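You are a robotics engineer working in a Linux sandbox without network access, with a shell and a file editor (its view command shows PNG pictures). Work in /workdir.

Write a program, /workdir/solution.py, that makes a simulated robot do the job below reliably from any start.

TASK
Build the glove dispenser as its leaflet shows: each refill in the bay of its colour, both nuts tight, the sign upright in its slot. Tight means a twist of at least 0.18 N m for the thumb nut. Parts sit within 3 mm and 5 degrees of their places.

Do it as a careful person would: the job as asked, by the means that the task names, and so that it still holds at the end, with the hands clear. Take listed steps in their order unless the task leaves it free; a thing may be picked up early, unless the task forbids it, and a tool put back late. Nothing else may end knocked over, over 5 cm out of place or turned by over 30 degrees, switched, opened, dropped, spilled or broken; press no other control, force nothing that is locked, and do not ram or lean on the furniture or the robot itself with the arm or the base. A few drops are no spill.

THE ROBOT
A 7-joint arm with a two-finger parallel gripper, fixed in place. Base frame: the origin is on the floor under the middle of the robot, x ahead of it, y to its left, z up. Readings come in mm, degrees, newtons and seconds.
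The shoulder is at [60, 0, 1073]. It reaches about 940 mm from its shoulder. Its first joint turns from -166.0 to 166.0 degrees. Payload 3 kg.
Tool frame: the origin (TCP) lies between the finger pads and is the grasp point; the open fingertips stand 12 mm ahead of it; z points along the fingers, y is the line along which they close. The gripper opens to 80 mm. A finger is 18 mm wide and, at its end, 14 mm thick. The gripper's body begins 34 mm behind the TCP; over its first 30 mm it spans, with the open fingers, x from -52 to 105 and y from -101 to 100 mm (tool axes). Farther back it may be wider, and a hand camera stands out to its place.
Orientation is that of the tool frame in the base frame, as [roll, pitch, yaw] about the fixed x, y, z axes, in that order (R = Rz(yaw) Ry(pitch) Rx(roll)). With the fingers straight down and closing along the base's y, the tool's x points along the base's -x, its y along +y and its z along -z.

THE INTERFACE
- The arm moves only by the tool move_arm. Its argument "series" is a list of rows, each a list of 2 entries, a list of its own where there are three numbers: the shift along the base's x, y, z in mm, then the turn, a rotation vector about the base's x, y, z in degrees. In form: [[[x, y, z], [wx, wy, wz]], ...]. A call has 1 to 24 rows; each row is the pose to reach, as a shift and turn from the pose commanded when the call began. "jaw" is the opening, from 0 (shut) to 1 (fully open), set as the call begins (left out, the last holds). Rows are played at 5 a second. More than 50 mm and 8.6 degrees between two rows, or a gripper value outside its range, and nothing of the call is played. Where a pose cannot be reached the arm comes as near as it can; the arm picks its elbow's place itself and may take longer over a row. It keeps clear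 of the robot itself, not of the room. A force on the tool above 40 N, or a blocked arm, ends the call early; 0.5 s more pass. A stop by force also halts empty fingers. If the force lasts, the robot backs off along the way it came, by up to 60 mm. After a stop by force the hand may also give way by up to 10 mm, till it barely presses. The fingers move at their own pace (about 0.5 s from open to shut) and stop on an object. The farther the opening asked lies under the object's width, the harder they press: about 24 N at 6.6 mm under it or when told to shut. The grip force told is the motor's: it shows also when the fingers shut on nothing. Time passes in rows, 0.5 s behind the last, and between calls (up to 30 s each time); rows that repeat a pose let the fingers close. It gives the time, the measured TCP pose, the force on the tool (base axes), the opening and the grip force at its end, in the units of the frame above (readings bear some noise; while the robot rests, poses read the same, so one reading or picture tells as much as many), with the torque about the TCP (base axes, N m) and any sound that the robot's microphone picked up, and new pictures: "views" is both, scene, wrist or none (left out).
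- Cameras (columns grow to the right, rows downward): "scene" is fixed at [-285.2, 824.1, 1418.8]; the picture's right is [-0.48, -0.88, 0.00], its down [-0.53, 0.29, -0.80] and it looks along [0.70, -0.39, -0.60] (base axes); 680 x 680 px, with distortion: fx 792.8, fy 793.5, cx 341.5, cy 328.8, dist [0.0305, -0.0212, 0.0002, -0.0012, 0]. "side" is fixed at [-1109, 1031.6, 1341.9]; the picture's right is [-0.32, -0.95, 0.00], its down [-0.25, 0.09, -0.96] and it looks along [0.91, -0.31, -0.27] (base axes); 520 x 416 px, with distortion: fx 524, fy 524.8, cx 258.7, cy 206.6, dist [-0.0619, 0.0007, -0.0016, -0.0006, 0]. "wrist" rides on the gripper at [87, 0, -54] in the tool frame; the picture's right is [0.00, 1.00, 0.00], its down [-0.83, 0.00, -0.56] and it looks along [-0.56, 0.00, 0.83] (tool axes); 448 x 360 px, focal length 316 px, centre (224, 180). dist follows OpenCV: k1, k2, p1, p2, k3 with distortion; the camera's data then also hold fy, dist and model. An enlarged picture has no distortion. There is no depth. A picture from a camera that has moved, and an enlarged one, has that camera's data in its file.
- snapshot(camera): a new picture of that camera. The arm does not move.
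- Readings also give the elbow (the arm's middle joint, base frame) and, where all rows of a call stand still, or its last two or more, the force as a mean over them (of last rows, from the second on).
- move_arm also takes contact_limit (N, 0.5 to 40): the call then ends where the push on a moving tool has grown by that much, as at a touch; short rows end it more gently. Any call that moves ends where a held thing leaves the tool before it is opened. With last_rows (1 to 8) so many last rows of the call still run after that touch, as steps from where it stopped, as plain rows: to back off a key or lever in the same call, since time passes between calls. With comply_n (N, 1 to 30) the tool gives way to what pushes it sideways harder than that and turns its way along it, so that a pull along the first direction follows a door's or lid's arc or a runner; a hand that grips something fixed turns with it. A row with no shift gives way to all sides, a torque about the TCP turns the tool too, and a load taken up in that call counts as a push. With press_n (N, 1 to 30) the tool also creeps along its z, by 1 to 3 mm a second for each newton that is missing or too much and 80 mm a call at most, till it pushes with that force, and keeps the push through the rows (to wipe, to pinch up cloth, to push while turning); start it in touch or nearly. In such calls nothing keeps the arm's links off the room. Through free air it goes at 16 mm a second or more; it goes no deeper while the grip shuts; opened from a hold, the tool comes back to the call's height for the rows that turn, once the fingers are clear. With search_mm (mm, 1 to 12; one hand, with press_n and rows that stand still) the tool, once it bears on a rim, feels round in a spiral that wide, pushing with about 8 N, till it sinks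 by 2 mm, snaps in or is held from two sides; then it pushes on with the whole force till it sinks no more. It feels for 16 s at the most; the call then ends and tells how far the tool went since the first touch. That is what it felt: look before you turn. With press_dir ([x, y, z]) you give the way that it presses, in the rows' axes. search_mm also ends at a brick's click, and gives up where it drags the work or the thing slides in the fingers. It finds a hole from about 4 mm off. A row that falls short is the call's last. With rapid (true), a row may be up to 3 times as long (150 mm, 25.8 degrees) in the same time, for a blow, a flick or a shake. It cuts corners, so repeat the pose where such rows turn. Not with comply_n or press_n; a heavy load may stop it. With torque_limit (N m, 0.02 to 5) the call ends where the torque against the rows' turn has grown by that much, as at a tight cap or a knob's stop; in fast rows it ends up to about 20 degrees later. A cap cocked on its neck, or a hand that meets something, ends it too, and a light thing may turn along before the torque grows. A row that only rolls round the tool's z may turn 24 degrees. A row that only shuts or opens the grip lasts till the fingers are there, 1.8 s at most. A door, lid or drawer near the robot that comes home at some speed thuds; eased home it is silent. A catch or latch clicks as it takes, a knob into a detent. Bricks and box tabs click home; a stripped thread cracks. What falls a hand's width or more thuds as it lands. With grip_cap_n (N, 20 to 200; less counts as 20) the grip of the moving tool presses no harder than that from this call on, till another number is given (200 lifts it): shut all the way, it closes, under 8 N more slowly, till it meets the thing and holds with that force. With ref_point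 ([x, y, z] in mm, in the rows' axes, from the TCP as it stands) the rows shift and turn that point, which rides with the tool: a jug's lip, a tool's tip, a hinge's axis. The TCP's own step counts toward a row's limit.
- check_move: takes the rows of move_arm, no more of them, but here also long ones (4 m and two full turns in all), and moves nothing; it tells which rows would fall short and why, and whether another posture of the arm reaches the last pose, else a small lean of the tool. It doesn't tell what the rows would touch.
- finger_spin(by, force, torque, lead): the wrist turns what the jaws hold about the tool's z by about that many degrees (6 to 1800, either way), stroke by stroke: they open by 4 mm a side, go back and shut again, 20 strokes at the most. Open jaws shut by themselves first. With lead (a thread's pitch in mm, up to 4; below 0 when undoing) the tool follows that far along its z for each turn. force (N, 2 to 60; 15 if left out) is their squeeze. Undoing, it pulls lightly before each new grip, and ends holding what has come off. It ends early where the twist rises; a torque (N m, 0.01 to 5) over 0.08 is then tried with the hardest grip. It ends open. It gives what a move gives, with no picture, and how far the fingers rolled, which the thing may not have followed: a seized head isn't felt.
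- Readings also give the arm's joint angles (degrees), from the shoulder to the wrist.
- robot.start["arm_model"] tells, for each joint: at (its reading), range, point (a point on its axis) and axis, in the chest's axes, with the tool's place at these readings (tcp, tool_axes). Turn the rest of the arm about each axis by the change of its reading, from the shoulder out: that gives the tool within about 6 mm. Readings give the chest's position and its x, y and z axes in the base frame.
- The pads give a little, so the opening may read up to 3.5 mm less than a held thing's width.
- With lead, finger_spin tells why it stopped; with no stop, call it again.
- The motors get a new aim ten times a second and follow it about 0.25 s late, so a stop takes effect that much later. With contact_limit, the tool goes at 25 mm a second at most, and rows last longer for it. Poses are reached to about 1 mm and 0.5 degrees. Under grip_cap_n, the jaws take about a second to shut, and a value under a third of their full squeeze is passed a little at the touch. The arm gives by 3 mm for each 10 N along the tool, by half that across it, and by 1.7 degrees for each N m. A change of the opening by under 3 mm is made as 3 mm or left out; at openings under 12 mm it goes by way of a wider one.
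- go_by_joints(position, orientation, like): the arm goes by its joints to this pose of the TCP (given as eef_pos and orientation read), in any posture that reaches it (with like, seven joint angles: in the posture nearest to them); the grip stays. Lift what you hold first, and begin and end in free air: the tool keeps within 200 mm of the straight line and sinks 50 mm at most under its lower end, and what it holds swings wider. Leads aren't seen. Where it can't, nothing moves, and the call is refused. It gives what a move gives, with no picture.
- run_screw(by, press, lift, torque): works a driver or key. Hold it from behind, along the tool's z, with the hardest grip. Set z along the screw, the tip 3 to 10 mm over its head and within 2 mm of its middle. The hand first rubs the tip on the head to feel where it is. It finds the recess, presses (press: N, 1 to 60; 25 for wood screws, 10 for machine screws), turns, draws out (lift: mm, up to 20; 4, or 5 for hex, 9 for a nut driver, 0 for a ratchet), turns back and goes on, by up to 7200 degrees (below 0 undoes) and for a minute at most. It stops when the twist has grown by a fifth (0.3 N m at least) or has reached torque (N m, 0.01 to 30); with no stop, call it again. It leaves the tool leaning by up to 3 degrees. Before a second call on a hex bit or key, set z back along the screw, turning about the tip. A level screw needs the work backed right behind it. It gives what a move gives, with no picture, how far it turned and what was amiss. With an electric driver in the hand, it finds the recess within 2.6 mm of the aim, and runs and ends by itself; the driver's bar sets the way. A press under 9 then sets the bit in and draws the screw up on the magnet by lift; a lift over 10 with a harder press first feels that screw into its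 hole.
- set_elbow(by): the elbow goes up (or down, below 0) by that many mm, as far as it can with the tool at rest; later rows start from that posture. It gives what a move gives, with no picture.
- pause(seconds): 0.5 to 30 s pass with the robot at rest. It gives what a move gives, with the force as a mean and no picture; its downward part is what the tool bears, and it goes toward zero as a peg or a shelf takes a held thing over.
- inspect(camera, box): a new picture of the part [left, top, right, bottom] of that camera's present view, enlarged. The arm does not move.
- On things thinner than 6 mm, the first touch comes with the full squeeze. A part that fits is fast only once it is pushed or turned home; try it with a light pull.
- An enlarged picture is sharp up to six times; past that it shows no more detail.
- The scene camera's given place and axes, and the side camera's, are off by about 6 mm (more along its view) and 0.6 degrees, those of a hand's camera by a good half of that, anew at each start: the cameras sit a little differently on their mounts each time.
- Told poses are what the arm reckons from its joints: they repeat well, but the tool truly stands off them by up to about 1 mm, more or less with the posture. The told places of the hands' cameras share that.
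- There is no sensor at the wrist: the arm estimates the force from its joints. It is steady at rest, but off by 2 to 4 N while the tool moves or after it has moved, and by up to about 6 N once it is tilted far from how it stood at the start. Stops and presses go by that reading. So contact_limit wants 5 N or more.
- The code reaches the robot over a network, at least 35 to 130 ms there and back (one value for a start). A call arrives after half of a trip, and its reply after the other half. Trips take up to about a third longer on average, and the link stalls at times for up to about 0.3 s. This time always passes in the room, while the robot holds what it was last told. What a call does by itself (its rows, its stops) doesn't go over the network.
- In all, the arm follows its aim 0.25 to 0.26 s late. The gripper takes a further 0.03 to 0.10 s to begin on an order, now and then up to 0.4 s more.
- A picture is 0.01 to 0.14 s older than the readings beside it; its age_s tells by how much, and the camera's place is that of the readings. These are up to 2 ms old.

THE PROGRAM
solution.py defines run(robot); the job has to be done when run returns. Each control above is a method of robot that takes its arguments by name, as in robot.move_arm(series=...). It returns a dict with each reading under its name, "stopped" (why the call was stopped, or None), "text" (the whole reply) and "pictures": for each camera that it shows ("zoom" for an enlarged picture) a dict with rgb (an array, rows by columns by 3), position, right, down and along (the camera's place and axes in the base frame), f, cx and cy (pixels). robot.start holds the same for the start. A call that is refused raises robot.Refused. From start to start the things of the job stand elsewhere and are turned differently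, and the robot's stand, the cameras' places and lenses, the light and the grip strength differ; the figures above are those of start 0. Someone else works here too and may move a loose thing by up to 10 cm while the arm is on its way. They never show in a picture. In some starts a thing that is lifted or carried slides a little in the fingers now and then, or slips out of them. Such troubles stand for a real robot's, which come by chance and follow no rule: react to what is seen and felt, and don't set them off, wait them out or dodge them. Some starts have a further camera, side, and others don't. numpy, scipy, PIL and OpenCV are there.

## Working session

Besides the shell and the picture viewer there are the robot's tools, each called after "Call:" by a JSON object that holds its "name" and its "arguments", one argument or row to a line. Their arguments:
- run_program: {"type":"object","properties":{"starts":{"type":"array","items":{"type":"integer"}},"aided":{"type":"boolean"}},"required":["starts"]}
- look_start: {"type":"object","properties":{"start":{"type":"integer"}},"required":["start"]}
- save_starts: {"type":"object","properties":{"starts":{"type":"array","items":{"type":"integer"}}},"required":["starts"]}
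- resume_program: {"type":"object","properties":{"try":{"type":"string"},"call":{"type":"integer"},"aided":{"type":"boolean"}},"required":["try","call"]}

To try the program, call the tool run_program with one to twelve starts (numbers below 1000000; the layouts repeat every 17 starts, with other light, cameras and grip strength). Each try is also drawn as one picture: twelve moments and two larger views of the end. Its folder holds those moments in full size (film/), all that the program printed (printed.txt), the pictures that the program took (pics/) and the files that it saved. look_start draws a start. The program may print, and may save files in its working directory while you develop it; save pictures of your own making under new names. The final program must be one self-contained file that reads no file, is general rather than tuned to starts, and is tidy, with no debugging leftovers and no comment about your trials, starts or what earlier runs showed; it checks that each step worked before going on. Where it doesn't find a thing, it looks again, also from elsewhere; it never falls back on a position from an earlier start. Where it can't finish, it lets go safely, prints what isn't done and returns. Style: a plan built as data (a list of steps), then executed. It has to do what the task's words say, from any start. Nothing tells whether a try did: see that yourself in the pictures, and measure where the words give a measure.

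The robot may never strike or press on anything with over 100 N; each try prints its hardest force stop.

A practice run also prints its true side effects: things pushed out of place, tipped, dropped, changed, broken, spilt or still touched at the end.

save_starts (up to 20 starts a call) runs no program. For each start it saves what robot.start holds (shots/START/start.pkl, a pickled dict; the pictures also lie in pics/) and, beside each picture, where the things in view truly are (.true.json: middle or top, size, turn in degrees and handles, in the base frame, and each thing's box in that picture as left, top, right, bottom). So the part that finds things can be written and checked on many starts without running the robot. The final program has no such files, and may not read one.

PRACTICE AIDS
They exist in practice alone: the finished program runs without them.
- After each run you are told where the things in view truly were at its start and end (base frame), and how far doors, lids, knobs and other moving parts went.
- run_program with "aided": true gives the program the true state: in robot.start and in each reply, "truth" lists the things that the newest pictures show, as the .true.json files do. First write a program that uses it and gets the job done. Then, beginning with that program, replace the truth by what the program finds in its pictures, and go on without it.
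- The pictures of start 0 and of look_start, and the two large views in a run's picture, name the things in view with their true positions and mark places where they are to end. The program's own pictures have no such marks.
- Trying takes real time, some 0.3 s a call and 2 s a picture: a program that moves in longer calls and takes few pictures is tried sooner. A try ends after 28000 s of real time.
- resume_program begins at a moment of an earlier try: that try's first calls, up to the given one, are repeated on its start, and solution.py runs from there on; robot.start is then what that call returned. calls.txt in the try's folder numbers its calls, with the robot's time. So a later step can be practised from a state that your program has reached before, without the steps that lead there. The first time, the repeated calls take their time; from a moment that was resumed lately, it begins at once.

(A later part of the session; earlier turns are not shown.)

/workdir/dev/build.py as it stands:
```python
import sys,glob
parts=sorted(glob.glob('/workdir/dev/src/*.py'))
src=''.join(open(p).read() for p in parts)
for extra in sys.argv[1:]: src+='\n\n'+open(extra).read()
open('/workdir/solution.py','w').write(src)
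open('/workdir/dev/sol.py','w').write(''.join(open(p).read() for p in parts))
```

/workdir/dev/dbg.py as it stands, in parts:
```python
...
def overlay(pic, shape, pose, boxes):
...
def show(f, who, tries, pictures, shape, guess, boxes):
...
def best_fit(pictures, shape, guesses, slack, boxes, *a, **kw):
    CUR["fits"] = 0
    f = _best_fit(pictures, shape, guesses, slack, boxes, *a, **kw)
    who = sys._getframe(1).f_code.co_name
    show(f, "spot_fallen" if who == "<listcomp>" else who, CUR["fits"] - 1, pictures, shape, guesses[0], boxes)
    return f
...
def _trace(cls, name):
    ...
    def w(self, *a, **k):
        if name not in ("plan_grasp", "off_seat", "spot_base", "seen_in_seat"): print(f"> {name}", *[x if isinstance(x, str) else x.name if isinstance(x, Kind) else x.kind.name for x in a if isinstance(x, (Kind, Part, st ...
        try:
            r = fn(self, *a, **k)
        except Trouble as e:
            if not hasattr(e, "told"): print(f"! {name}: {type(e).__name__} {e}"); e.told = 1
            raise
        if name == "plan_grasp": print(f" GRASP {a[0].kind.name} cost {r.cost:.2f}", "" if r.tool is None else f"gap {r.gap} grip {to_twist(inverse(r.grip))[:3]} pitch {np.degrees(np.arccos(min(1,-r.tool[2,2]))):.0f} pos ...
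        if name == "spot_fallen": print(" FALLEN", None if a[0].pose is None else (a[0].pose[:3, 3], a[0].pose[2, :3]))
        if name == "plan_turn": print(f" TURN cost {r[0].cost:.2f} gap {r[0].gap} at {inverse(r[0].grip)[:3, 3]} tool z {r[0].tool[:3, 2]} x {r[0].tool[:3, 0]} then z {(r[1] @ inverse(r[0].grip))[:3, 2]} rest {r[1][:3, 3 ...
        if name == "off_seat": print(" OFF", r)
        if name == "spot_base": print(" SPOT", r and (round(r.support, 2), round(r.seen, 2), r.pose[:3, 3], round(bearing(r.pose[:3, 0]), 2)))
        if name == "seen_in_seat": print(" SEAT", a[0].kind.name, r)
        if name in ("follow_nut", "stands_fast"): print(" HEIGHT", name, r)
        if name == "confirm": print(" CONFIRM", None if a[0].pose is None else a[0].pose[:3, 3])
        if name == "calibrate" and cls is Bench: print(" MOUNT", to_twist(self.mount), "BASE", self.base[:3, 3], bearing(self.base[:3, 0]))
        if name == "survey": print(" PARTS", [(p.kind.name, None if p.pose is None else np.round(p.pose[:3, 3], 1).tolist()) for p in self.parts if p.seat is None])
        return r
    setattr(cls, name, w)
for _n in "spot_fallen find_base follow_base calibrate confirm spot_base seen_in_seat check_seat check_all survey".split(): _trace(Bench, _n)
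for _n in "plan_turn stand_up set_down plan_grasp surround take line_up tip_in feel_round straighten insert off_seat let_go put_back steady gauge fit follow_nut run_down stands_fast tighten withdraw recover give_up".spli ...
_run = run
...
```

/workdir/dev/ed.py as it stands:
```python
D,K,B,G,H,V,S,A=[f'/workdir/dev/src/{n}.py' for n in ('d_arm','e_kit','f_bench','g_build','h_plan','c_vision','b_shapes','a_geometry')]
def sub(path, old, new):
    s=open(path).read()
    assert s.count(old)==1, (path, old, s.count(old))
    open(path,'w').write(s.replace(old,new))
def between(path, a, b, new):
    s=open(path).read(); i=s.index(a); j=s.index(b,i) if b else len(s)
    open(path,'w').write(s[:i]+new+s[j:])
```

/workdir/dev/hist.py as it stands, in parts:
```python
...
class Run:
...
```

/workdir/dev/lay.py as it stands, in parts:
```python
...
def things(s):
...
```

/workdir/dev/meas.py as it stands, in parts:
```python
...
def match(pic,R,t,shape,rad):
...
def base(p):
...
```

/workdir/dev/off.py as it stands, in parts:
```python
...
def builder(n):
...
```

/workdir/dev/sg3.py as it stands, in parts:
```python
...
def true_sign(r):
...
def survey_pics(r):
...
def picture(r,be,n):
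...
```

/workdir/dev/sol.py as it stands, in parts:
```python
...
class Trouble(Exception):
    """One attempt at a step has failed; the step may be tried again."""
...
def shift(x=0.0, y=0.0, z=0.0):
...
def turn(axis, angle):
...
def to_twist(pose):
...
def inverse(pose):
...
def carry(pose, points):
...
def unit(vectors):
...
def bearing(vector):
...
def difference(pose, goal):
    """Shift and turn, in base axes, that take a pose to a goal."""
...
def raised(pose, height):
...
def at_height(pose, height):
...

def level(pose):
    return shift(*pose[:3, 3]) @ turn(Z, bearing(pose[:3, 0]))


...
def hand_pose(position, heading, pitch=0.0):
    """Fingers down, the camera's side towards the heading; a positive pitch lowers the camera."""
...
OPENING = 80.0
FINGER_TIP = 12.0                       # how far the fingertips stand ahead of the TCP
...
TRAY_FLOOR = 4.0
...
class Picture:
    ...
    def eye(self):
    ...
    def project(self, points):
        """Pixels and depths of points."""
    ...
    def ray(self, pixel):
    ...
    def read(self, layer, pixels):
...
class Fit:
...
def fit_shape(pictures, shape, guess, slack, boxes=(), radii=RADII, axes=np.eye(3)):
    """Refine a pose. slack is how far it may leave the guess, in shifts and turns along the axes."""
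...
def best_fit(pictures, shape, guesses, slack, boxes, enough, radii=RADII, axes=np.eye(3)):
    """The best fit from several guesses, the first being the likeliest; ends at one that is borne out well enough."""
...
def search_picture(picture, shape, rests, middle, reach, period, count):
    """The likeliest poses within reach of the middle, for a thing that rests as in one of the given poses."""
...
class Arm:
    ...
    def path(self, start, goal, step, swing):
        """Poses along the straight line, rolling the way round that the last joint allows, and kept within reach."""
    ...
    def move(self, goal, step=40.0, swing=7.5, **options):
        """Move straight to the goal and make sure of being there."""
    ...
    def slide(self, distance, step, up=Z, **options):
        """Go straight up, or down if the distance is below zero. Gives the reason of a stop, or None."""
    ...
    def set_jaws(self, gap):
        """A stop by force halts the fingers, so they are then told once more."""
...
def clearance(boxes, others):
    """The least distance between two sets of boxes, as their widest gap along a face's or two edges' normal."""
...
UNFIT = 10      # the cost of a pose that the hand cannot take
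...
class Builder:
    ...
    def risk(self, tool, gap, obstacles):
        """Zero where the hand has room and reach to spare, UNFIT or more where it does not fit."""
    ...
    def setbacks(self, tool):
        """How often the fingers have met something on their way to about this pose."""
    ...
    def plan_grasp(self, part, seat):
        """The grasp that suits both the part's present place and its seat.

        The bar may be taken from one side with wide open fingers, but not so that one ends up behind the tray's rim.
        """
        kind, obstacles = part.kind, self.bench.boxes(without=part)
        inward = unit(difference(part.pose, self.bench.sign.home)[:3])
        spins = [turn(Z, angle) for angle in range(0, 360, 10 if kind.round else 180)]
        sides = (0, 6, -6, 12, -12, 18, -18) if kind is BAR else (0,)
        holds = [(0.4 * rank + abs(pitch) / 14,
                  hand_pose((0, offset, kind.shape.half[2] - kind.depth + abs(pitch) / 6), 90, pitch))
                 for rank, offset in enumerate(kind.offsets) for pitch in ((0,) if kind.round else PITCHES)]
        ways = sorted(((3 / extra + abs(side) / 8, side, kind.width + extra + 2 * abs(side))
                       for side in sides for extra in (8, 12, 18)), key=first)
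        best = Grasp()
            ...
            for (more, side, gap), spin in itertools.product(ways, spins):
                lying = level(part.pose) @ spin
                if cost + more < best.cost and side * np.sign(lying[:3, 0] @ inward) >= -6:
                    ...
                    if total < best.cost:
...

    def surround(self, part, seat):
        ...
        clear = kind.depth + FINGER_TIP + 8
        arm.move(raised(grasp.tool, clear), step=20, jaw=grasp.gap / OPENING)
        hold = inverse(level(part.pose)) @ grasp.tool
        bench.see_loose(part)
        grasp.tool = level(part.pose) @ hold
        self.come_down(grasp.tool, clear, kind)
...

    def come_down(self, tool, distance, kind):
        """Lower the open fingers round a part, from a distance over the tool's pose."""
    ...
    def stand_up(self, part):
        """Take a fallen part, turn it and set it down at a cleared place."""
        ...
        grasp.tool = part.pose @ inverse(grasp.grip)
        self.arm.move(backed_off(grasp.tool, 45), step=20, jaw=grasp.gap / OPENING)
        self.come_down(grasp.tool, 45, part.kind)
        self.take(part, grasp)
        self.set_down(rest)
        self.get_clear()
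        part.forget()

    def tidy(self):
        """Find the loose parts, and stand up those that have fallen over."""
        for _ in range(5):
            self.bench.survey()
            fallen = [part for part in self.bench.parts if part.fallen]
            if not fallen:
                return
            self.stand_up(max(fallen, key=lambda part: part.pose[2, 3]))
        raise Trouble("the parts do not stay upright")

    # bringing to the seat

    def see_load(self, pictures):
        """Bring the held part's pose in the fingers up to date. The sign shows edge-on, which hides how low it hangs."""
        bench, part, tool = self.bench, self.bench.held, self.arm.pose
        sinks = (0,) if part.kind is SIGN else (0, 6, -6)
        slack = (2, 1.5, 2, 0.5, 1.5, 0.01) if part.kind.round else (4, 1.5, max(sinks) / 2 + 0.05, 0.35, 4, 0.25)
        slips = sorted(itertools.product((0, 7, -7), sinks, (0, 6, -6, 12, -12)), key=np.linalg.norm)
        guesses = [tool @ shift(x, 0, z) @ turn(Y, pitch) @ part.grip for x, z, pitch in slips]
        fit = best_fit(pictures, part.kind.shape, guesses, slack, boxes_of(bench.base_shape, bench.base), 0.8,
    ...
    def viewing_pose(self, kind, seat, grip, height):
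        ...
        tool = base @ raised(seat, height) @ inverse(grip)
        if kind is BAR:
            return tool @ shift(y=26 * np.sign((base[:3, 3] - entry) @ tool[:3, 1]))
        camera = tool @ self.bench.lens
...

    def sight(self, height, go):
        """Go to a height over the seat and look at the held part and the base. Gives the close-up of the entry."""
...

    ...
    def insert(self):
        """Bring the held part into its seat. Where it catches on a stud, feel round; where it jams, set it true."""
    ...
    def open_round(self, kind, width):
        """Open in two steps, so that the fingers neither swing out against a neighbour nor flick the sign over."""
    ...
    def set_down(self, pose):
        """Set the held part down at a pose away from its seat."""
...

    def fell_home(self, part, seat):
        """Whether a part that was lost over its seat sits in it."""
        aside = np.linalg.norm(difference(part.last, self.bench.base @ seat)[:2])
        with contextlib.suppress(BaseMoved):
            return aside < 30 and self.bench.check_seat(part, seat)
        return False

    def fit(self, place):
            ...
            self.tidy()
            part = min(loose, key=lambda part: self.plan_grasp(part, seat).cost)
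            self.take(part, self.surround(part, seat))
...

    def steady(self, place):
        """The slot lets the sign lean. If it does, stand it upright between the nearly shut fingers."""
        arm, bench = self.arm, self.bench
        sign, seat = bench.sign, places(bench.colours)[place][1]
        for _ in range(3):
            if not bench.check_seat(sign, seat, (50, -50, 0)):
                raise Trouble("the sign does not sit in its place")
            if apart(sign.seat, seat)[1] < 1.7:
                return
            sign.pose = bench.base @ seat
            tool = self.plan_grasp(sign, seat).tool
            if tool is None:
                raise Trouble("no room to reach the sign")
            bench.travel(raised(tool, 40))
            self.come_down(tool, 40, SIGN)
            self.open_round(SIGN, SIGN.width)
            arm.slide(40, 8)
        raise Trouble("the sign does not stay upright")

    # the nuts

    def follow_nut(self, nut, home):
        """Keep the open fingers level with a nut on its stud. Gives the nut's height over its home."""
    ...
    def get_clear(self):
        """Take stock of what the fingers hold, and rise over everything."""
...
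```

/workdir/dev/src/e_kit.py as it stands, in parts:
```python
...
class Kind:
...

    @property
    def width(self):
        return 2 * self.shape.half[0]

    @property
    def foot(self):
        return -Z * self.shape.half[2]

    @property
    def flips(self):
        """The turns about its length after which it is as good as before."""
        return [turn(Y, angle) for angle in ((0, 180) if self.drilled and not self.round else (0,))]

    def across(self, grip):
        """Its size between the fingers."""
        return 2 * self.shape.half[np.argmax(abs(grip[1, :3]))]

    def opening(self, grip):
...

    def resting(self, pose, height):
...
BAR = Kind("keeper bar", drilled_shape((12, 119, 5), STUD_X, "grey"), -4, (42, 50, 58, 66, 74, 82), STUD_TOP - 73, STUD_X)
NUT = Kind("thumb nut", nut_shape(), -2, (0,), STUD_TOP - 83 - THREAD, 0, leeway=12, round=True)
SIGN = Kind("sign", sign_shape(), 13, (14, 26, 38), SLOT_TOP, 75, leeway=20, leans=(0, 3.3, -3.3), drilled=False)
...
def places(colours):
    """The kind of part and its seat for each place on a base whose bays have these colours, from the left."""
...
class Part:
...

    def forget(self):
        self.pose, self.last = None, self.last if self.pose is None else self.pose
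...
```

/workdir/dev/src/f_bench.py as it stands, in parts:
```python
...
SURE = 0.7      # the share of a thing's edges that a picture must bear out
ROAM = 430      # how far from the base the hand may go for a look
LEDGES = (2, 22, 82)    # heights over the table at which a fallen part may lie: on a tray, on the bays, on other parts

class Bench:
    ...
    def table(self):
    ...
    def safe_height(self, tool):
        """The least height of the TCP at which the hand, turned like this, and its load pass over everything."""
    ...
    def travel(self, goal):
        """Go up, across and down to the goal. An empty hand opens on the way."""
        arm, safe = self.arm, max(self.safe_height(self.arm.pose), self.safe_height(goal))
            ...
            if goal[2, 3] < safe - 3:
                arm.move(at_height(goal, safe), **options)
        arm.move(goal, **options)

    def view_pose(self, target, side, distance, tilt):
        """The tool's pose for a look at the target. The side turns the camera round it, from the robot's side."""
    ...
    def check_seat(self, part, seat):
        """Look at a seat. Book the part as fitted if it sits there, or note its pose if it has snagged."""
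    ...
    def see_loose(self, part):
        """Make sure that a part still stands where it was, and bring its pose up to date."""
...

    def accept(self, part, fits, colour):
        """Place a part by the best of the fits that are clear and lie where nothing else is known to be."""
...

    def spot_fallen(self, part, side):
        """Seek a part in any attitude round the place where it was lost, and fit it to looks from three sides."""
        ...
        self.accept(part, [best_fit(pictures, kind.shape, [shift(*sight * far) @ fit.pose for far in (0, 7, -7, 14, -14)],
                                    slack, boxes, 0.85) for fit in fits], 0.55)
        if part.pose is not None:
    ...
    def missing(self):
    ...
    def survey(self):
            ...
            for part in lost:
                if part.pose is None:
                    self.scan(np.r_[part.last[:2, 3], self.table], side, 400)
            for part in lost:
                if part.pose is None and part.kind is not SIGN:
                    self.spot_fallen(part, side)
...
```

```bash
cd /workdir && cp -r dev/src dev/src_031b && cat > /tmp/e1.py <<'EOF'
import sys; sys.path.insert(0,'/workdir/dev')
from ed import *
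# steady
between(G, "    def steady(self, place):", "    # the nuts", '''    def steady(self, place):
        """The slot lets the sign lean. If it does, stand it upright between the nearly shut fingers."""
        arm, bench = self.arm, self.bench
        sign, seat = bench.sign, places(bench.colours)[place][1]
        for _ in range(4):
            if sign.seat is None:
                self.fit(place)
            if tilt_of(sign.seat) < 1.7:
                return
            sign.pose = bench.base @ level(sign.seat @ shift(*SIGN.foot)) @ shift(*-SIGN.foot)
            tool = self.plan_grasp(sign, seat).tool
            if tool is None:
                raise Trouble("no room to reach the sign")
            bench.travel(raised(tool, 40))
            self.come_down(tool, 40, SIGN)
            self.open_round(SIGN, SIGN.width)
            arm.slide(40, 8)
            if not bench.check_seat(sign, seat):
                raise Trouble("the sign does not sit in its place")
        raise Trouble("the sign does not stay upright")

''')
sub(A, '''def level(pose):''', '''def tilt_of(pose):
    return float(np.degrees(np.arccos(min(1, pose[2, 2]))))


def level(pose):''')
# guarded descents
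sub(B, '''LEDGES =''', '''BUMP = 12       # the push, in N, that ends a way down among the things
LEDGES =''')
sub(B, '''        """Go up, across and down to the goal. An empty hand opens on the way."""''',
 '''        """Go up, across and down to the goal, warily where that is among the things. An empty hand opens on the way."""''')
sub(B, '''                arm.move(at_height(goal, safe), **options)
        arm.move(goal, **options)''', '''                arm.move(at_height(goal, safe), **options)
        if goal[2, 3] < self.safe_height(goal) - 3:
            options["contact_limit"] = BUMP
        arm.move(goal, **options)''')
sub(G, '''step=20, jaw=grasp.gap / OPENING)
        hold = inverse(level(part.pose)) @ grasp.tool
        bench.see_loose(part)
        grasp.tool = level(part.pose) @ hold''', '''jaw=grasp.gap / OPENING, contact_limit=BUMP)
        hold = inverse(part.stance) @ grasp.tool
        bench.see_loose(part)
        grasp.tool = part.stance @ hold''')
sub(G, '''45), step=20, jaw=grasp.gap / OPENING)''', '''45), jaw=grasp.gap / OPENING, contact_limit=BUMP)''')
sub(G, '''lying = level(part.pose) @ spin''', '''lying = part.stance @ spin''')
# stance
between(K, '''    @property
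    def fallen(self):''', '''    def forget(self):''', '''    @property
    def slope(self):
        return np.degrees(np.arcsin(self.pose[2, 1]))

    @property
    def fallen(self):
        roll = bearing([self.pose[2, 2], self.pose[2, 0]])
        return self.seat is None and self.kind is not SIGN and (abs(roll) > 5 or abs(self.slope) > 12)

    @property
    def stance(self):
        """The pose in which the fingers take it: they right it about its top, but leave its ends at their heights."""
        if tilt_of(self.pose) < 2.5:
            return level(self.pose)
        return level(self.pose @ shift(*-self.kind.foot)) @ turn(X, self.slope) @ shift(*self.kind.foot)

''')
# viewing pose
between(G, '''        if kind is BAR:
            return tool @ shift(y=26''', '''    def sight(self''', '''        aside = shift(y=26 * np.sign((base[:3, 3] - entry) @ tool[:3, 1]) * {BAR: 1, SIGN: -1}.get(kind, 0))
        camera = tool @ self.bench.lens
        sight, forward = camera[:3, :3] @ [0, -0.46, 1], unit(tool[:3, 0] * [1, 1, 0])
        back = (camera[:3, 3] + sight * (entry[2] - camera[2, 3]) / sight[2] - entry) @ forward
        return shift(*(-np.clip(back, 0, {BAR: 0, NUT: 60}.get(kind, 25)) * forward)) @ tool @ aside

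''')
# choice of the part
sub(G, '''    def fell_home(self, part, seat):
        """Whether a part that was lost over its seat sits in it."""
        aside = np.linalg.norm(difference(part.last, self.bench.base @ seat)[:2])
        with contextlib.suppress(BaseMoved):
            return aside < 30 and self.bench.check_seat(part, seat)
''', '''    def is_over(self, pose, seat):
        return np.linalg.norm(difference(pose, self.bench.base @ seat)[:2]) < 30

    def fell_home(self, part, seat):
        """Whether a part that was lost over its seat sits in it."""
        with contextlib.suppress(BaseMoved):
            return self.is_over(part.last, seat) and self.bench.check_seat(part, seat)
''')
sub(G, '''key=lambda part: self.plan_grasp(part, seat).cost)''', '''key=lambda part: self.plan_grasp(part, seat).cost - UNFIT * self.is_over(part.pose, seat))''')
# accept / spot_part / survey
between(B, '''    def accept(self, part''', '''    def spot_fallen(self''', '''    def accept(self, part, fits, support, colour):
        """Place a part by the best of the fits that are clear and lie where nothing else is, but a stud in its hole."""
        others = [box for box in self.boxes(without=part) if max(box[1][:2]) > 3 or not part.kind.drilled]
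        fits = [fit for fit in fits if fit.support > support and fit.colour > colour and fit.seen > 0.6
                and clearance(Part(part.kind, fit.pose).boxes(), others) > -3]
        part.pose = max(fits, key=lambda fit: fit.score, default=Fit(None)).pose

    def spot_part(self, part, picture, middle, reach):
        """Seek a part that stands upright within reach of a point of the table. Its long edges alone would fit anywhere
        along it, so the best fits are also tried further along."""
        kind, boxes, floor = part.kind, self.boxes(without=part), self.table + TRAY_FLOOR
        guesses = search_picture(picture, kind.shape, [kind.resting(np.eye(4), floor)], middle, reach,
                                 1 if kind.round else 180, 6)
        slack = (10, 10, 0.5 if kind is SIGN else 2, 0.5, 0.5, 0.01 if kind.round else 10)
        fits = [fit_shape([picture], kind.shape, guess, slack, boxes) for guess in guesses]
        for fit in sorted(fits, key=lambda fit: -fit.score)[:0 if kind.round else 2]:
            further = [kind.resting(level(fit.pose), floor) @ shift(y=along) for along in (0, 5, -5, 10, -10, 15, -15)]
            fits += [best_fit([picture], kind.shape, further, slack, boxes, 0.9)] if fit.support > 0.55 else []
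        self.accept(part, fits, SURE, 0.75)

''')
sub(B, '''slack, boxes, 0.85) for fit in fits], 0.55)''', '''slack, boxes, 0.85) for fit in fits], 0.64, 0.55)''')
sub(B, '''if part.pose is None and part.kind is not SIGN:''', '''if part.pose is None:''')
EOF
python /tmp/e1.py && python dev/build.py && cat dev/ft2.py && cat dev/drops.py && python dev/drops.py | cut -c1-170
```

```text
from hist import *
import time
CASES=[('027_start0',13,'cheek'),('027_start0',32,'blue refill'),('027_start1',36,'green refill'),('027_start10',14,'cheek'),('027_start11',13,'cheek'),('027_start2',13,'cheek'),('027_start2',39,'blue refill'),('027_start3',13,'cheek'),('027_start3',50,'green refill'),('027_start4',48,'orange refill'),('027_start5',13,'cheek'),('027_start7',14,'cheek'),('027_start8',14,'cheek'),('027_start9',13,'cheek')]
def setup(name,k,nm):
    r=Run(name); b=r.builder(k); be=b.bench
    part=[p for p in be.parts if p.kind.name==nm and p.pose is None and p.seat is None][0]
    part.pose=max((r.states[k]['result']@f for f in part.kind.flips),key=lambda p:p[2,2])
    for p in be.parts:
        if p.pose is None: p.pose=p.last
    return b,part
if __name__=='__main__':
  for c in CASES:
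    b,part=setup(*c); n=[0]
    def reaches(g): n[0]+=1; return True
    b.arm.reaches=reaches
    t=time.time()
    try:
        g,rest=b.plan_turn(part); print(c,'up',part.pose[2,:3],'rel',(inverse(b.bench.base)@part.pose)[:3,3],'cost %.1f'%g.cost,'toolz',g.tool[:3,2],'rest',rest[2,:3],'%.1fs'%(time.time()-t))
    except Trouble as e: print(c,'up',part.pose[2,:3],'rel',(inverse(b.bench.base)@part.pose)[:3,3],e)
import glob,re,sys
n=0
for d in sorted(glob.glob('/workdir/runs/0[23][0-9]_start*')):
    num=d.split('/')[-1][:3]
    if num in ('027','029','030') or num<'022': continue
    L=[l for l in open(d+'/printed.txt').read().splitlines()]
    if not any('> fit' in l for l in L): continue
    n+=1; cur=''; ev=[]
    for i,l in enumerate(L):
        if l.startswith('> fit '): cur=l[6:]
        if l.startswith('!') and 'left the tool' in l:
            key=cur.split()[-1]; key={'refill':cur.split()[0]+' glove','cheek':'cheek','bar':'bar','nut':'nut','sign':'sign'}[key]
            t=[x.strip()[5:] for x in L[max(0,i-12):i+6] if 'TRUE' in x and key in x]
            ev.append(f"{cur}/{l[2:].split(':')[0]} -> {t[-1] if t else ''}")
    if ev: print(d.split('/')[-1], 'OK ' if any('is built' in l for l in L) else 'BAD', ' ; '.join(ev))
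print(n)
022_start1 BAD thumb nut/line_up -> thumb nut [149.0, 593.0, 822.0] 125.0 0 ; thumb nut/fit -> thumb nut [149.0, 593.0, 822.0] 125.0 0
024_start12 BAD left cheek/take ->  ; right cheek/line_up -> side cheek [18.0, 691.0, 761.0] -46.0 2
026_start24 OK  blue refill/insert -> blue glove refill [475.0, 453.0, 773.0] 40.0 6 ; green refill/line_up -> green glove refill [522.0, 491.0, 768.0] 40.0 0
026_start29 OK  blue refill/line_up -> blue glove refill [110.0, 820.0, 760.0] -48.0 0 ; green refill/line_up -> green glove refill [157.0, 770.0, 785.0] -47.0 0 ; green 
026_start32 OK  keeper bar/line_up -> keeper bar [597.0, 256.0, 729.0] 55.0 0
026_start33 BAD right cheek/line_up -> side cheek [554.0, 361.0, 752.0] -99.0 90
028_start45 OK  left cheek/take -> side cheek [62.0, 602.0, 761.0] -48.0 6
031_start49 BAD keeper bar/line_up -> keeper bar [609.0, 236.0, 736.0] 55.0 90
031_start51 BAD blue refill/line_up -> blue glove refill [397.0, 527.0, 774.0] -47.0 6 ; green refill/take -> green glove refill [325.0, 731.0, 760.0] -41.0 0
58
```

```bash
cd /workdir && cat > dev/sf1.py <<'EOF'
import glob,re,numpy as np
for d in sorted(glob.glob('/workdir/runs/0[23][0-9]_start*')):
    num=d.split('/')[-1][:3]
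    if num<'027' or num in('029','030'): continue
    L=open(d+'/printed.txt').read().splitlines(); true={}; cur=None; fits=[]
    for l in L:
        m=re.match(r'\s+TRUE (.*?) \[(.*?)\] (\S+) (\S+)',l)
        if m: true.setdefault(m[1],[]).append((np.array(m[2].split(','),float),m[4]))
        if l.startswith('> spot_fallen'): cur=l[14:]; fits=[]
        m=re.match(r' FIT(\d+) spot_fallen x\d+ sup (\S+) col (\S+) seen (\S+) .* at \[(.*?)\]',l)
        if m: fits.append((float(m[2]),float(m[3]),float(m[4]),np.array(m[5].split(),float)))
        if l.startswith(' FALLEN') and fits:
            key={'sign':'gloves sign','cheek':'side cheek'}.get(cur,cur.replace(' refill',' glove refill'))
            T=true.get(key,[])[-3:]
            fs=sorted([f for f in fits if f[1]>.55 and f[2]>.6],key=lambda f:-f[0]-.5*f[1])[:3]
            print(d.split('/')[-1],cur,'None' if 'None' in l else 'got',[(f[0],f[1],round(float(min(np.linalg.norm(f[3]-t[0]) for t in T)))) for f in fs], T[-1][1])
EOF
python dev/sf1.py | uniq | cut -c1-170
```

```text
027_start0 cheek got [(0.88, 1.0, 2), (0.88, 1.0, 2), (0.86, 1.0, 2)] 11
027_start0 blue refill got [(0.93, 1.0, 3), (0.92, 1.0, 3), (0.34, 0.75, 28)] 90
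027_start1 green refill got [(0.9, 0.78, 1), (0.88, 0.74, 22), (0.66, 0.93, 21)] 91
027_start1 green refill got [(0.94, 0.7, 1), (0.92, 0.62, 23), (0.76, 0.87, 23)] 91
027_start1 green refill got [(0.94, 0.69, 1), (0.94, 0.69, 1), (0.92, 0.61, 23)] 91
027_start1 green refill got [(0.94, 0.71, 1), (0.94, 0.71, 1), (0.91, 0.64, 23)] 91
027_start1 green refill got [(0.94, 0.7, 1), (0.94, 0.7, 1), (0.93, 0.61, 23)] 91
027_start1 green refill got [(0.94, 0.71, 1), (0.93, 0.71, 1), (0.93, 0.59, 23)] 91
027_start1 green refill got [(0.94, 0.72, 1), (0.94, 0.72, 1), (0.93, 0.67, 23)] 91
027_start10 cheek got [(0.85, 1.0, 1), (0.5, 1.0, 207), (0.41, 1.0, 222)] 90
027_start10 cheek got [(0.87, 1.0, 1), (0.87, 1.0, 1), (0.51, 1.0, 4)] 90
027_start10 cheek got [(0.87, 1.0, 1), (0.87, 1.0, 1), (0.86, 1.0, 1)] 90
027_start10 cheek got [(0.86, 1.0, 2), (0.86, 1.0, 2), (0.77, 1.0, 2)] 90
027_start10 cheek got [(0.83, 1.0, 2), (0.83, 1.0, 2), (0.75, 1.0, 3)] 90
027_start10 cheek got [(0.88, 1.0, 1), (0.88, 1.0, 1), (0.86, 1.0, 2)] 90
027_start10 cheek got [(0.85, 1.0, 2), (0.85, 1.0, 2), (0.78, 1.0, 3)] 90
027_start11 cheek got [(0.82, 1.0, 2), (0.82, 1.0, 2), (0.79, 1.0, 2)] 90
027_start11 cheek got [(0.81, 1.0, 3), (0.81, 1.0, 3), (0.81, 1.0, 3)] 90
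027_start11 cheek got [(0.83, 1.0, 2), (0.82, 1.0, 2), (0.82, 1.0, 2)] 90
027_start11 cheek got [(0.82, 1.0, 2), (0.82, 1.0, 2), (0.82, 1.0, 2)] 90
027_start11 cheek got [(0.83, 1.0, 3), (0.83, 1.0, 3), (0.83, 1.0, 3)] 90
027_start11 cheek got [(0.84, 1.0, 2), (0.84, 1.0, 2), (0.83, 1.0, 2)] 90
027_start11 cheek got [(0.83, 1.0, 2), (0.83, 1.0, 2), (0.8, 1.0, 2)] 90
027_start2 cheek got [(0.83, 1.0, 2), (0.82, 1.0, 2), (0.81, 1.0, 2)] 90
027_start2 cheek got [(0.8, 1.0, 2), (0.49, 1.0, 162), (0.45, 1.0, 11)] 90
027_start2 blue refill got [(0.92, 0.78, 2), (0.91, 0.78, 2), (0.9, 0.79, 24)] 90
027_start2 blue refill got [(0.87, 1.0, 2), (0.87, 1.0, 2), (0.48, 0.67, 25)] 90
027_start2 blue refill got [(0.89, 1.0, 1), (0.88, 1.0, 1), (0.3, 0.68, 14)] 90
027_start3 cheek got [(0.83, 1.0, 2), (0.83, 1.0, 2), (0.83, 1.0, 2)] 88
027_start3 cheek got [(0.84, 1.0, 3), (0.32, 1.0, 10), (0.27, 0.98, 154)] 90
027_start3 green refill got [(0.85, 0.95, 3), (0.85, 0.95, 3), (0.8, 0.58, 3)] 22
027_start3 thumb nut None [(0.22, 1.0, 803), (0.2, 1.0, 788), (0.22, 0.94, 852)] 90
027_start3 thumb nut None [(0.37, 1.0, 966), (0.26, 0.97, 793), (0.25, 0.97, 793)] 90
027_start3 thumb nut None [(0.5, 1.0, 908), (0.36, 0.99, 944), (0.2, 1.0, 858)] 90
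027_start4 orange refill got [(0.96, 1.0, 2), (0.94, 1.0, 2), (0.94, 1.0, 2)] 15
027_start5 cheek got [(0.93, 1.0, 1), (0.93, 1.0, 1), (0.86, 1.0, 1)] 90
027_start5 cheek got [(0.84, 1.0, 1), (0.84, 1.0, 1), (0.84, 1.0, 1)] 90
027_start5 cheek None [(0.66, 1.0, 233), (0.63, 1.0, 231), (0.43, 0.99, 474)] 90
027_start5 cheek None [(0.49, 1.0, 523), (0.41, 0.93, 387), (0.38, 0.91, 380)] 90
027_start5 cheek None [(0.38, 1.0, 462), (0.31, 1.0, 350), (0.28, 1.0, 338)] 90
027_start5 cheek None [(0.6, 1.0, 232), (0.43, 0.98, 472), (0.38, 1.0, 510)] 90
027_start5 cheek None [(0.46, 1.0, 524), (0.36, 1.0, 545), (0.37, 0.96, 388)] 90
027_start5 cheek None [(0.43, 0.89, 490), (0.31, 1.0, 461), (0.31, 0.84, 452)] 90
027_start5 cheek None [(0.6, 1.0, 227), (0.41, 0.95, 469), (0.4, 0.87, 520)] 90
027_start5 cheek None [(0.38, 1.0, 528), (0.38, 0.92, 387), (0.34, 1.0, 540)] 90
027_start5 cheek None [(0.32, 1.0, 464), (0.3, 1.0, 318), (0.25, 1.0, 317)] 90
027_start5 cheek None [(0.39, 0.95, 468), (0.4, 0.92, 475), (0.39, 0.85, 520)] 90
027_start5 cheek None [(0.45, 0.91, 385), (0.36, 1.0, 511), (0.32, 1.0, 520)] 90
027_start5 cheek None [(0.42, 1.0, 460), (0.41, 1.0, 525), (0.38, 0.97, 511)] 90
027_start6 cheek None [(0.27, 1.0, 226), (0.23, 1.0, 372), (0.28, 0.9, 239)] 9
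027_start6 cheek None [(0.57, 1.0, 258), (0.43, 1.0, 345), (0.41, 1.0, 348)] 9
027_start6 cheek None [(0.37, 1.0, 234), (0.34, 0.88, 108), (0.25, 0.99, 304)] 9
027_start6 cheek None [(0.3, 1.0, 225), (0.26, 1.0, 245), (0.25, 1.0, 266)] 9
027_start6 cheek None [(0.35, 1.0, 216), (0.3, 1.0, 228), (0.3, 0.96, 352)] 9
027_start6 cheek None [(0.26, 1.0, 258), (0.28, 0.95, 290), (0.24, 1.0, 252)] 9
027_start6 cheek None [(0.32, 0.98, 364), (0.24, 1.0, 244), (0.28, 0.89, 358)] 9
027_start6 cheek None [(0.33, 1.0, 346), (0.29, 1.0, 219), (0.28, 1.0, 347)] 9
027_start6 cheek None [(0.33, 0.98, 298), (0.32, 1.0, 236), (0.26, 1.0, 249)] 9
027_start6 cheek None [(0.31, 1.0, 226), (0.26, 1.0, 247), (0.24, 1.0, 267)] 9
027_start7 cheek got [(0.86, 1.0, 1), (0.86, 1.0, 1), (0.53, 1.0, 113)] 104
027_start7 cheek got [(0.87, 1.0, 1), (0.87, 1.0, 1), (0.87, 1.0, 1)] 104
027_start7 cheek got [(0.88, 1.0, 1), (0.88, 1.0, 1), (0.88, 1.0, 1)] 104
027_start7 cheek got [(0.87, 1.0, 1), (0.87, 1.0, 1), (0.87, 1.0, 1)] 104
027_start7 cheek got [(0.88, 1.0, 1), (0.88, 1.0, 1), (0.88, 1.0, 1)] 104
027_start7 cheek got [(0.87, 1.0, 1), (0.87, 1.0, 1), (0.55, 1.0, 7)] 104
027_start8 cheek got [(0.77, 1.0, 1), (0.77, 1.0, 1), (0.77, 1.0, 1)] 90
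027_start8 cheek got [(0.84, 1.0, 0), (0.84, 1.0, 0), (0.84, 1.0, 0)] 90
027_start8 cheek got [(0.82, 1.0, 0), (0.82, 1.0, 0), (0.82, 1.0, 0)] 90
027_start8 cheek got [(0.82, 1.0, 1), (0.82, 1.0, 1), (0.82, 1.0, 1)] 90
027_start8 thumb nut got [(0.7, 1.0, 1), (0.34, 1.0, 18), (0.29, 1.0, 44)] 0
027_start8 cheek got [(0.82, 1.0, 1), (0.82, 1.0, 1), (0.82, 1.0, 1)] 90
027_start8 thumb nut None [(0.69, 1.0, 1), (0.69, 1.0, 1), (0.68, 1.0, 1)] 0
027_start8 cheek got [(0.82, 1.0, 0), (0.82, 1.0, 0), (0.82, 1.0, 0)] 90
027_start8 cheek got [(0.81, 1.0, 0), (0.81, 1.0, 0), (0.81, 1.0, 0)] 90
027_start8 thumb nut None [(0.69, 1.0, 1), (0.68, 1.0, 1), (0.32, 1.0, 18)] 0
027_start9 cheek got [(0.95, 1.0, 2), (0.95, 1.0, 2), (0.42, 0.93, 170)] 44
031_start49 keeper bar None [(0.68, 1.0, 2), (0.61, 1.0, 3), (0.49, 1.0, 10)] 90
031_start49 keeper bar got [(0.75, 1.0, 2), (0.61, 1.0, 3), (0.47, 1.0, 29)] 90
031_start49 keeper bar None [(0.65, 1.0, 3), (0.48, 1.0, 10), (0.45, 1.0, 8)] 90
031_start49 keeper bar None [(0.57, 1.0, 3), (0.54, 1.0, 17), (0.53, 1.0, 21)] 90
031_start49 keeper bar got [(0.76, 1.0, 2), (0.62, 1.0, 2), (0.38, 1.0, 20)] 90
031_start49 keeper bar None [(0.69, 1.0, 2), (0.57, 1.0, 19), (0.52, 1.0, 4)] 90
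031_start49 keeper bar None [(0.56, 1.0, 4), (0.54, 1.0, 23), (0.52, 1.0, 17)] 90
031_start49 keeper bar got [(0.73, 1.0, 2), (0.6, 1.0, 8), (0.33, 1.0, 25)] 90
031_start49 keeper bar None [(0.68, 1.0, 3), (0.51, 1.0, 23), (0.47, 1.0, 9)] 90
031_start49 keeper bar None [(0.52, 1.0, 4), (0.44, 1.0, 5), (0.34, 1.0, 29)] 90
031_start49 keeper bar got [(0.74, 1.0, 2), (0.66, 1.0, 2), (0.54, 1.0, 14)] 90
031_start49 keeper bar None [(0.68, 1.0, 2), (0.46, 1.0, 22), (0.35, 1.0, 23)] 90
031_start49 keeper bar None [(0.55, 1.0, 16), (0.52, 1.0, 3), (0.5, 1.0, 23)] 90
031_start49 keeper bar got [(0.7, 1.0, 2), (0.68, 1.0, 3), (0.39, 1.0, 15)] 90
031_start49 keeper bar got [(0.7, 1.0, 2), (0.58, 1.0, 19), (0.49, 1.0, 9)] 90
031_start49 keeper bar None [(0.69, 1.0, 3), (0.51, 1.0, 17), (0.5, 1.0, 11)] 90
031_start49 keeper bar None [(0.57, 1.0, 3), (0.54, 1.0, 17), (0.54, 1.0, 23)] 90
031_start49 keeper bar None [(0.69, 1.0, 2), (0.6, 1.0, 2), (0.53, 1.0, 18)] 90
031_start51 keeper bar None [(0.84, 1.0, 1), (0.71, 1.0, 3), (0.46, 1.0, 106)] 6
031_start51 keeper bar None [(0.91, 1.0, 1), (0.9, 1.0, 1), (0.27, 1.0, 36)] 6
031_start51 keeper bar None [(0.79, 1.0, 1), (0.79, 1.0, 1), (0.45, 1.0, 11)] 6
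031_start51 keeper bar None [(0.8, 1.0, 1), (0.62, 1.0, 1), (0.48, 1.0, 104)] 6
031_start51 keeper bar None [(0.9, 1.0, 1), (0.9, 1.0, 1), (0.9, 1.0, 1)] 6
031_start51 keeper bar None [(0.82, 1.0, 1), (0.82, 1.0, 1), (0.8, 1.0, 1)] 6
031_start51 keeper bar None [(0.82, 1.0, 1), (0.74, 1.0, 102), (0.73, 1.0, 1)] 6
031_start51 keeper bar None [(0.89, 1.0, 1), (0.88, 1.0, 1), (0.62, 1.0, 0)] 6
031_start51 keeper bar None [(0.8, 1.0, 1), (0.47, 1.0, 10), (0.29, 1.0, 53)] 6
031_start51 keeper bar None [(0.74, 1.0, 105), (0.73, 1.0, 1), (0.72, 1.0, 1)] 6
031_start51 keeper bar None [(0.9, 1.0, 1), (0.85, 1.0, 1), (0.48, 1.0, 2)] 6
031_start51 keeper bar None [(0.81, 1.0, 1), (0.8, 1.0, 1), (0.48, 1.0, 10)] 6
031_start51 keeper bar None [(0.83, 1.0, 1), (0.83, 1.0, 1), (0.71, 1.0, 102)] 6
031_start51 keeper bar None [(0.9, 1.0, 1), (0.89, 1.0, 1), (0.36, 1.0, 9)] 6
031_start51 keeper bar None [(0.79, 1.0, 1), (0.78, 1.0, 1), (0.54, 1.0, 6)] 6
031_start51 keeper bar None [(0.85, 1.0, 1), (0.74, 1.0, 103), (0.52, 1.0, 106)] 6
031_start51 keeper bar None [(0.91, 1.0, 1), (0.91, 1.0, 1), (0.69, 1.0, 1)] 6
031_start51 keeper bar None [(0.8, 1.0, 1), (0.8, 1.0, 1), (0.49, 1.0, 5)] 6
```

```bash
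cd /workdir && cat > /tmp/e2.py <<'EOF'
import sys; sys.path.insert(0,'/workdir/dev')
from ed import *
sub(B, "for fit in fits], 0.64, 0.55)", "for fit in fits], 0.66, 0.55)")
sub(G, '''        self.set_down(rest)
        self.get_clear()
        part.forget()

''', '''        self.set_down(rest)

    def topple(self, part):
        """Push the bar over that stands on its edge, to the side where there is room for it and for the hand."""
        arm, bench, half = self.arm, self.bench, part.kind.shape.half
        obstacles, pushes = bench.boxes(without=part), []
        inward = unit(difference(part.pose, bench.sign.home)[:3])
        for side, heading, along in itertools.product((0, 180), range(0, 360, 90), (0, 40, -40)):
            frame = shift(*part.pose[:3, 3]) @ turn(Z, bearing(part.pose[:3, 2]) + side)
            tools = [frame @ hand_pose((x, along, half[0] + FINGER_TIP - 8), heading) for x in (-30, 6)]
            room = clearance([(frame @ shift(half[0] + half[2], 0, half[2] - half[0]), half)], obstacles)
            cost = sum(self.risk(tool, 0, obstacles) for tool in tools) + 3 * self.setbacks(tools[0])
            pushes.append((cost - min(room, 10) / 2 - frame[:3, 0] @ inward + abs(along) / 40, *tools))
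        cost, start, end = min(pushes, key=first)
        if cost > UNFIT / 2:
            raise Trouble(f"no room to lay the {part.kind.name} flat")
        bench.travel(raised(start, 40))
        arm.set_jaws(0)
        self.come_down(start, 40, part.kind)
        arm.move(end, step=4, contact_limit=BUMP)
        arm.slide(30, 8)

''')
sub(G, '''            self.stand_up(max(fallen, key=lambda part: part.pose[2, 3]))
''', '''            part = max(fallen, key=lambda part: part.pose[2, 3])
            (self.topple if part.kind is BAR and abs(part.pose[2, 0]) > 0.9 else self.stand_up)(part)
            self.get_clear()
            part.forget()
''')
s=open('/workdir/dev/dbg.py').read()
s=s.replace('"spot_base", "seen_in_seat")','"spot_base", "pose_at_seat")').replace('''if name == "seen_in_seat": print(" SEAT", a[0].kind.name, r)''','''if name == "pose_at_seat": print(" SEAT", a[0].kind.name, None if r is None else to_twist(inverse(self.base @ a[1]) @ r))''').replace('spot_base seen_in_seat check_seat','spot_base pose_at_seat check_seat').replace('plan_turn stand_up set_down','plan_turn stand_up topple set_down')
s=s.replace('''    show(f, "spot_fallen" if who''','''    if who == "spot_part": return f
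    show(f, "spot_fallen" if who''')
open('/workdir/dev/dbg.py','w').write(s)
EOF
python /tmp/e2.py && python dev/build.py && cat > dev/sp1.py <<'EOF'
from sg3 import *
import time
def trues(r):
    T={}
    j=next(i for i,l in enumerate(r.log) if l.startswith(' PARTS'))
    for l in r.log[:j]:
        m=re.match(r'\s+TRUE (.*?) \[(.*?)\] (\S+) (\S+)',l)
        if m: T.setdefault(m[1],[]).append(np.array(m[2].split(','),float))
    return T
out={}
for name in sys.argv[1:]:
    r=Run(name); k=min(k for k,s in r.states.items() if s['who']=='see_loose'); b=r.builder(k); be=b.bench; T=trues(r)
    old={id(p):p.home for p in be.parts}
    for p in be.parts: p.pose=None
    t=time.time(); row=[]
    for n in survey_pics(r):
        pic=picture(r,be,n); ray=pic.camera[:3,2]; target=pic.eye+ray*(be.table-pic.eye[2])/ray[2]
        for p in be.missing():
            if p.kind is NUT: continue
            be.spot_part(p,pic,target,300)
            if p.pose is not None:
                nm=p.kind.name; key={'sign':'gloves sign','cheek':'side cheek'}.get(nm,nm.replace(' refill',' glove refill'))
                e=min(np.linalg.norm(p.pose[:3,3]-t) for t in T[key]); e0=min(np.linalg.norm(old[id(p)][:3,3]-t) for t in T[key])
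                row.append(f"{nm[:4]} {e0:.1f}>{e:.1f}")
    print(name,' '.join(row),'missing',[p.kind.name for p in be.missing() if p.kind is not NUT],'%.0fs'%(time.time()-t),flush=True)
EOF
cd dev && (python sp1.py 031_start70 031_start47 031_start48 031_start49 031_start50 031_start51 028_start35 028_start36 028_start37 028_start38 028_start39 028_start40 > /tmp/a.txt 2>&1 & python sp1.py 031_start52 031_start53 031_start54 031_start55 031_start56 031_start60 028_start41 028_start42 028_start43 028_start44 028_start45 028_start46 > /tmp/b.txt 2>&1; wait; cat /tmp/a.txt /tmp/b.txt)
```

```text
031_start70 blue 2.5>2.5 oran 2.6>2.5 chee 1.1>1.1 chee 1.5>1.5 sign 13.0>2.6 keep 2.8>1.3 gree 2.5>2.9 missing [] 7s
031_start47 blue 1.5>1.4 gree 1.3>1.2 oran 3.2>3.2 chee 1.5>1.5 chee 2.0>1.9 sign 1.6>1.1 keep 1.8>1.5 missing [] 6s
031_start48 blue 2.4>2.4 gree 2.3>2.3 oran 2.5>2.6 chee 1.9>1.9 chee 1.0>1.0 sign 3.4>2.6 keep 2.1>2.1 missing [] 5s
031_start49 blue 0.8>0.8 gree 0.8>0.8 oran 1.3>1.3 chee 1.3>1.1 chee 1.9>1.9 sign 2.4>1.7 keep 2.2>1.5 missing [] 6s
031_start50 blue 1.4>1.4 gree 2.6>2.6 oran 0.9>0.9 chee 2.3>2.3 chee 2.3>2.3 sign 2.6>10.6 keep 3.7>2.1 missing [] 4s
031_start51 blue 1.1>0.8 gree 0.6>0.3 oran 1.0>1.1 chee 1.6>1.7 chee 1.0>0.5 keep 0.9>0.9 sign 0.6>0.5 missing [] 7s
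028_start35 blue 2.8>2.8 gree 3.3>3.4 oran 2.5>2.5 chee 3.1>2.6 chee 3.0>3.0 sign 3.0>2.9 keep 3.5>3.2 missing [] 7s
028_start36 blue 1.9>1.8 oran 2.5>2.5 chee 1.6>1.6 chee 2.0>2.0 sign 2.3>2.9 keep 1.4>1.4 gree 2.8>2.8 missing [] 10s
028_start37 blue 2.7>2.7 gree 2.2>2.2 oran 3.0>3.1 chee 3.0>3.4 chee 3.4>3.0 sign 7.2>2.6 keep 3.2>3.2 missing [] 7s
028_start38 blue 2.6>2.6 gree 2.2>2.2 oran 3.3>3.3 chee 2.2>2.2 chee 1.5>1.5 sign 3.2>2.5 keep 1.5>1.5 missing [] 6s
028_start39 blue 1.8>1.7 gree 1.3>1.3 oran 1.8>1.7 chee 1.5>1.5 chee 1.0>1.1 sign 8.4>0.9 keep 0.8>0.8 missing [] 5s
028_start40 blue 3.5>3.6 gree 2.9>2.9 oran 3.1>3.0 chee 1.2>1.2 chee 1.7>1.7 sign 2.4>2.1 keep 2.0>2.0 missing [] 3s
031_start52 blue 2.1>2.1 gree 2.6>2.7 oran 2.1>2.1 chee 2.7>2.5 chee 2.5>2.5 sign 5.0>2.5 keep 3.4>3.4 missing [] 7s
031_start53 blue 1.5>1.4 oran 2.7>2.8 chee 1.1>0.9 chee 1.6>1.6 keep 1.7>3.3 gree 3.2>3.2 missing ['sign'] 7s
031_start54 blue 1.9>1.9 gree 1.7>1.7 oran 1.5>1.5 chee 1.2>1.2 chee 1.6>1.6 sign 2.5>1.4 keep 1.7>1.7 missing [] 4s
031_start55 blue 2.4>2.4 gree 2.1>2.1 oran 2.5>2.5 chee 1.5>1.5 chee 1.1>1.1 sign 6.7>2.5 keep 2.2>2.2 missing [] 4s
031_start56 blue 1.5>1.5 gree 1.4>1.4 oran 1.5>1.5 chee 2.0>1.9 chee 2.3>2.3 sign 5.7>2.3 keep 2.6>2.4 missing [] 4s
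031_start60 blue 0.9>0.9 gree 1.6>1.6 oran 1.4>1.4 chee 1.4>1.4 chee 1.7>1.8 keep 1.2>1.2 sign 11.2>0.4 missing [] 8s
028_start41 blue 1.8>1.8 gree 1.3>1.3 oran 1.7>1.7 chee 2.5>2.5 chee 2.0>2.0 keep 1.9>1.9 sign 1.6>32.5 missing [] 5s
028_start42 blue 1.2>1.2 oran 2.2>2.2 chee 1.8>1.8 chee 1.2>1.2 sign 2.6>1.7 keep 2.4>2.3 gree 2.6>2.5 missing [] 8s
028_start43 blue 2.4>2.4 gree 2.4>2.1 oran 2.4>2.4 chee 2.3>2.4 chee 1.4>1.6 keep 3.9>3.8 sign 3.6>3.6 missing [] 9s
028_start44 blue 1.3>1.3 gree 1.7>1.8 oran 1.1>1.1 chee 1.6>1.6 chee 1.2>1.2 sign 2.0>1.4 keep 1.9>1.8 missing [] 5s
028_start45 blue 1.8>1.8 gree 2.3>2.3 oran 1.3>1.3 chee 0.8>0.8 chee 0.7>0.8 sign 6.4>6.7 keep 1.2>1.2 missing [] 7s
028_start46 gree 3.1>3.0 oran 2.2>2.2 chee 1.0>1.0 chee 1.2>1.2 sign 1.6>1.6 keep 2.3>1.8 blue 2.3>2.6 missing [] 6s
```

```bash
cd /workdir/dev && cat > sp2.py <<'EOF'
from sg3 import *
ims=[]
for name in sys.argv[1:]:
    r=Run(name); k=min(k for k,s in r.states.items() if s['who']=='see_loose'); b=r.builder(k); be=b.bench; T=true_sign(r)
    acc=be.accept; S=be.sign; S.pose=None
    def accept(part,fits,*a):
        print('   ',[(round(f.support,2),round(f.colour,2),round(f.seen,2),np.round(abs(to_twist(inverse(T)@f.pose)[:3]),1).tolist()) for f in fits if f.support>.45]); acc(part,fits,*a)
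    be.accept=accept
    for n in survey_pics(r):
        pic=picture(r,be,n); ray=pic.camera[:3,2]; target=pic.eye+ray*(be.table-pic.eye[2])/ray[2]
        g=fit_shape([pic],SIGN.shape,T,(10,10,2,.5,.5,10),be.boxes())
        print(name,n,'true',round(g.support,2),round(g.colour,2),round(g.seen,2),to_twist(inverse(T)@g.pose)[:3],'eye',carry(inverse(T),pic.eye))
        be.spot_part(S,pic,target,300)
        if S.pose is not None:
            c=(pic.project(T[:3,3])[0]*3).astype(int)
            for pose in (S.pose,g.pose):
                im=cv2.copyMakeBorder(overlay(pic,SIGN.shape,pose,[],3),300,300,300,300,cv2.BORDER_CONSTANT); ims.append(im[c[1]:c[1]+600,c[0]+150:c[0]+450])
            break
cv2.imwrite('/workdir/v/a.png',np.hstack(ims))
EOF
python sp2.py 031_start50 028_start41 031_start53 028_start45
```

```text
031_start50 27 true 0.0 0.0 0.0 [0. 0. 0.] eye [540.53 409.02 345.26]
    []
031_start50 31 true 0.92 1.0 0.81 [ 0.69 -2.32 -0.15] eye [ 19.46 314.27 344.66]
    [(0.54, 0.91, np.float64(0.99), [1.6, 63.2, 0.4]), (0.55, 1.0, np.float64(0.88), [1.9, 44.8, 0.5]), (0.63, 1.0, np.float64(0.89), [1.7, 26.4, 0.5]), (0.78, 1.0, np.float64(0.84), [1.0, 7.5, 0.5])]
028_start41 25 true 0.0 0.0 0.0 [0. 0. 0.] eye [602.13  74.33 338.05]
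    []
028_start41 28 true 0.98 0.5 1.0 [ 1.08 -0.25  0.27] eye [ 67.64 190.25 337.76]
    [(0.5, 1.0, np.float64(1.0), [1.5, 10.7, 0.5]), (0.98, 0.5, np.float64(1.0), [1.1, 0.1, 0.5]), (0.98, 0.5, np.float64(1.0), [1.1, 0.1, 0.5])]
028_start41 31 true 0.96 1.0 0.84 [ 0.96 -0.63 -0.78] eye [ -4.73 269.54 307.53]
    [(0.6, 0.88, np.float64(1.0), [0.8, 79.6, 0.5]), (0.61, 1.0, np.float64(1.0), [0.9, 65.3, 0.6]), (0.5, 0.93, np.float64(0.99), [0.7, 94.6, 0.6]), (0.66, 1.0, np.float64(0.93), [0.9, 45.0, 0.6]), (0.74, 1.0, np.float64(0.91), [0.9, 39.2, 0.6]), (0.68, 1.0, np.float64(0.93), [0.9, 49.2, 0.6])]
031_start53 26 true 0.0 0.0 0.0 [0. 0. 0.] eye [582.77 247.32 336.19]
    []
031_start53 29 true 0.96 1.0 0.94 [-1.58 -1.17 -0.52] eye [ 66.25 278.19 335.12]
    [(0.48, 1.0, np.float64(1.0), [0.8, 19.1, 0.2])]
031_start53 32 true 0.97 1.0 0.84 [-1.05 -1.04 -0.59] eye [-30.81 270.38 306.33]
    [(0.52, 0.75, np.float64(0.94), [1.5, 55.4, 0.2]), (0.54, 0.89, np.float64(0.93), [1.9, 37.7, 0.2])]
031_start53 36 true 0.94 1.0 0.61 [-1.28 -1.72 -0.95] eye [-22.94 332.1  306.55]
    [(0.48, 0.88, np.float64(0.93), [3.9, 100.8, 0.2]), (0.52, 0.86, np.float64(0.97), [4.8, 116.3, 0.1]), (0.51, 1.0, np.float64(0.92), [3.1, 85.1, 0.2])]
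031_start53 39 true 0.92 0.5 0.06 [-1.19 -0.59  0.05] eye [320.7  187.9  335.11]
    []
031_start53 42 true 0.0 0.0 0.0 [0. 0. 0.] eye [646.59 133.79 335.68]
    []
028_start45 25 true 0.0 0.0 0.0 [0. 0. 0.] eye [473.21 368.68 344.45]
    []
028_start45 28 true 0.84 1.0 0.77 [-0.27  1.23 -0.8 ] eye [  8.12 123.98 344.95]
    [(0.84, 1.0, np.float64(0.92), [0.9, 6.7, 0.2]), (0.53, 0.85, np.float64(0.69), [0.3, 32.9, 0.3]), (0.69, 1.0, np.float64(0.67), [0.2, 9.6, 0.3]), (0.56, 0.96, np.float64(1.0), [0.1, 21.9, 0.3]), (0.85, 1.0, np.float64(0.92), [0.9, 6.6, 0.2]), (0.84, 1.0, np.float64(0.77), [0.2, 1.3, 0.5])]
```

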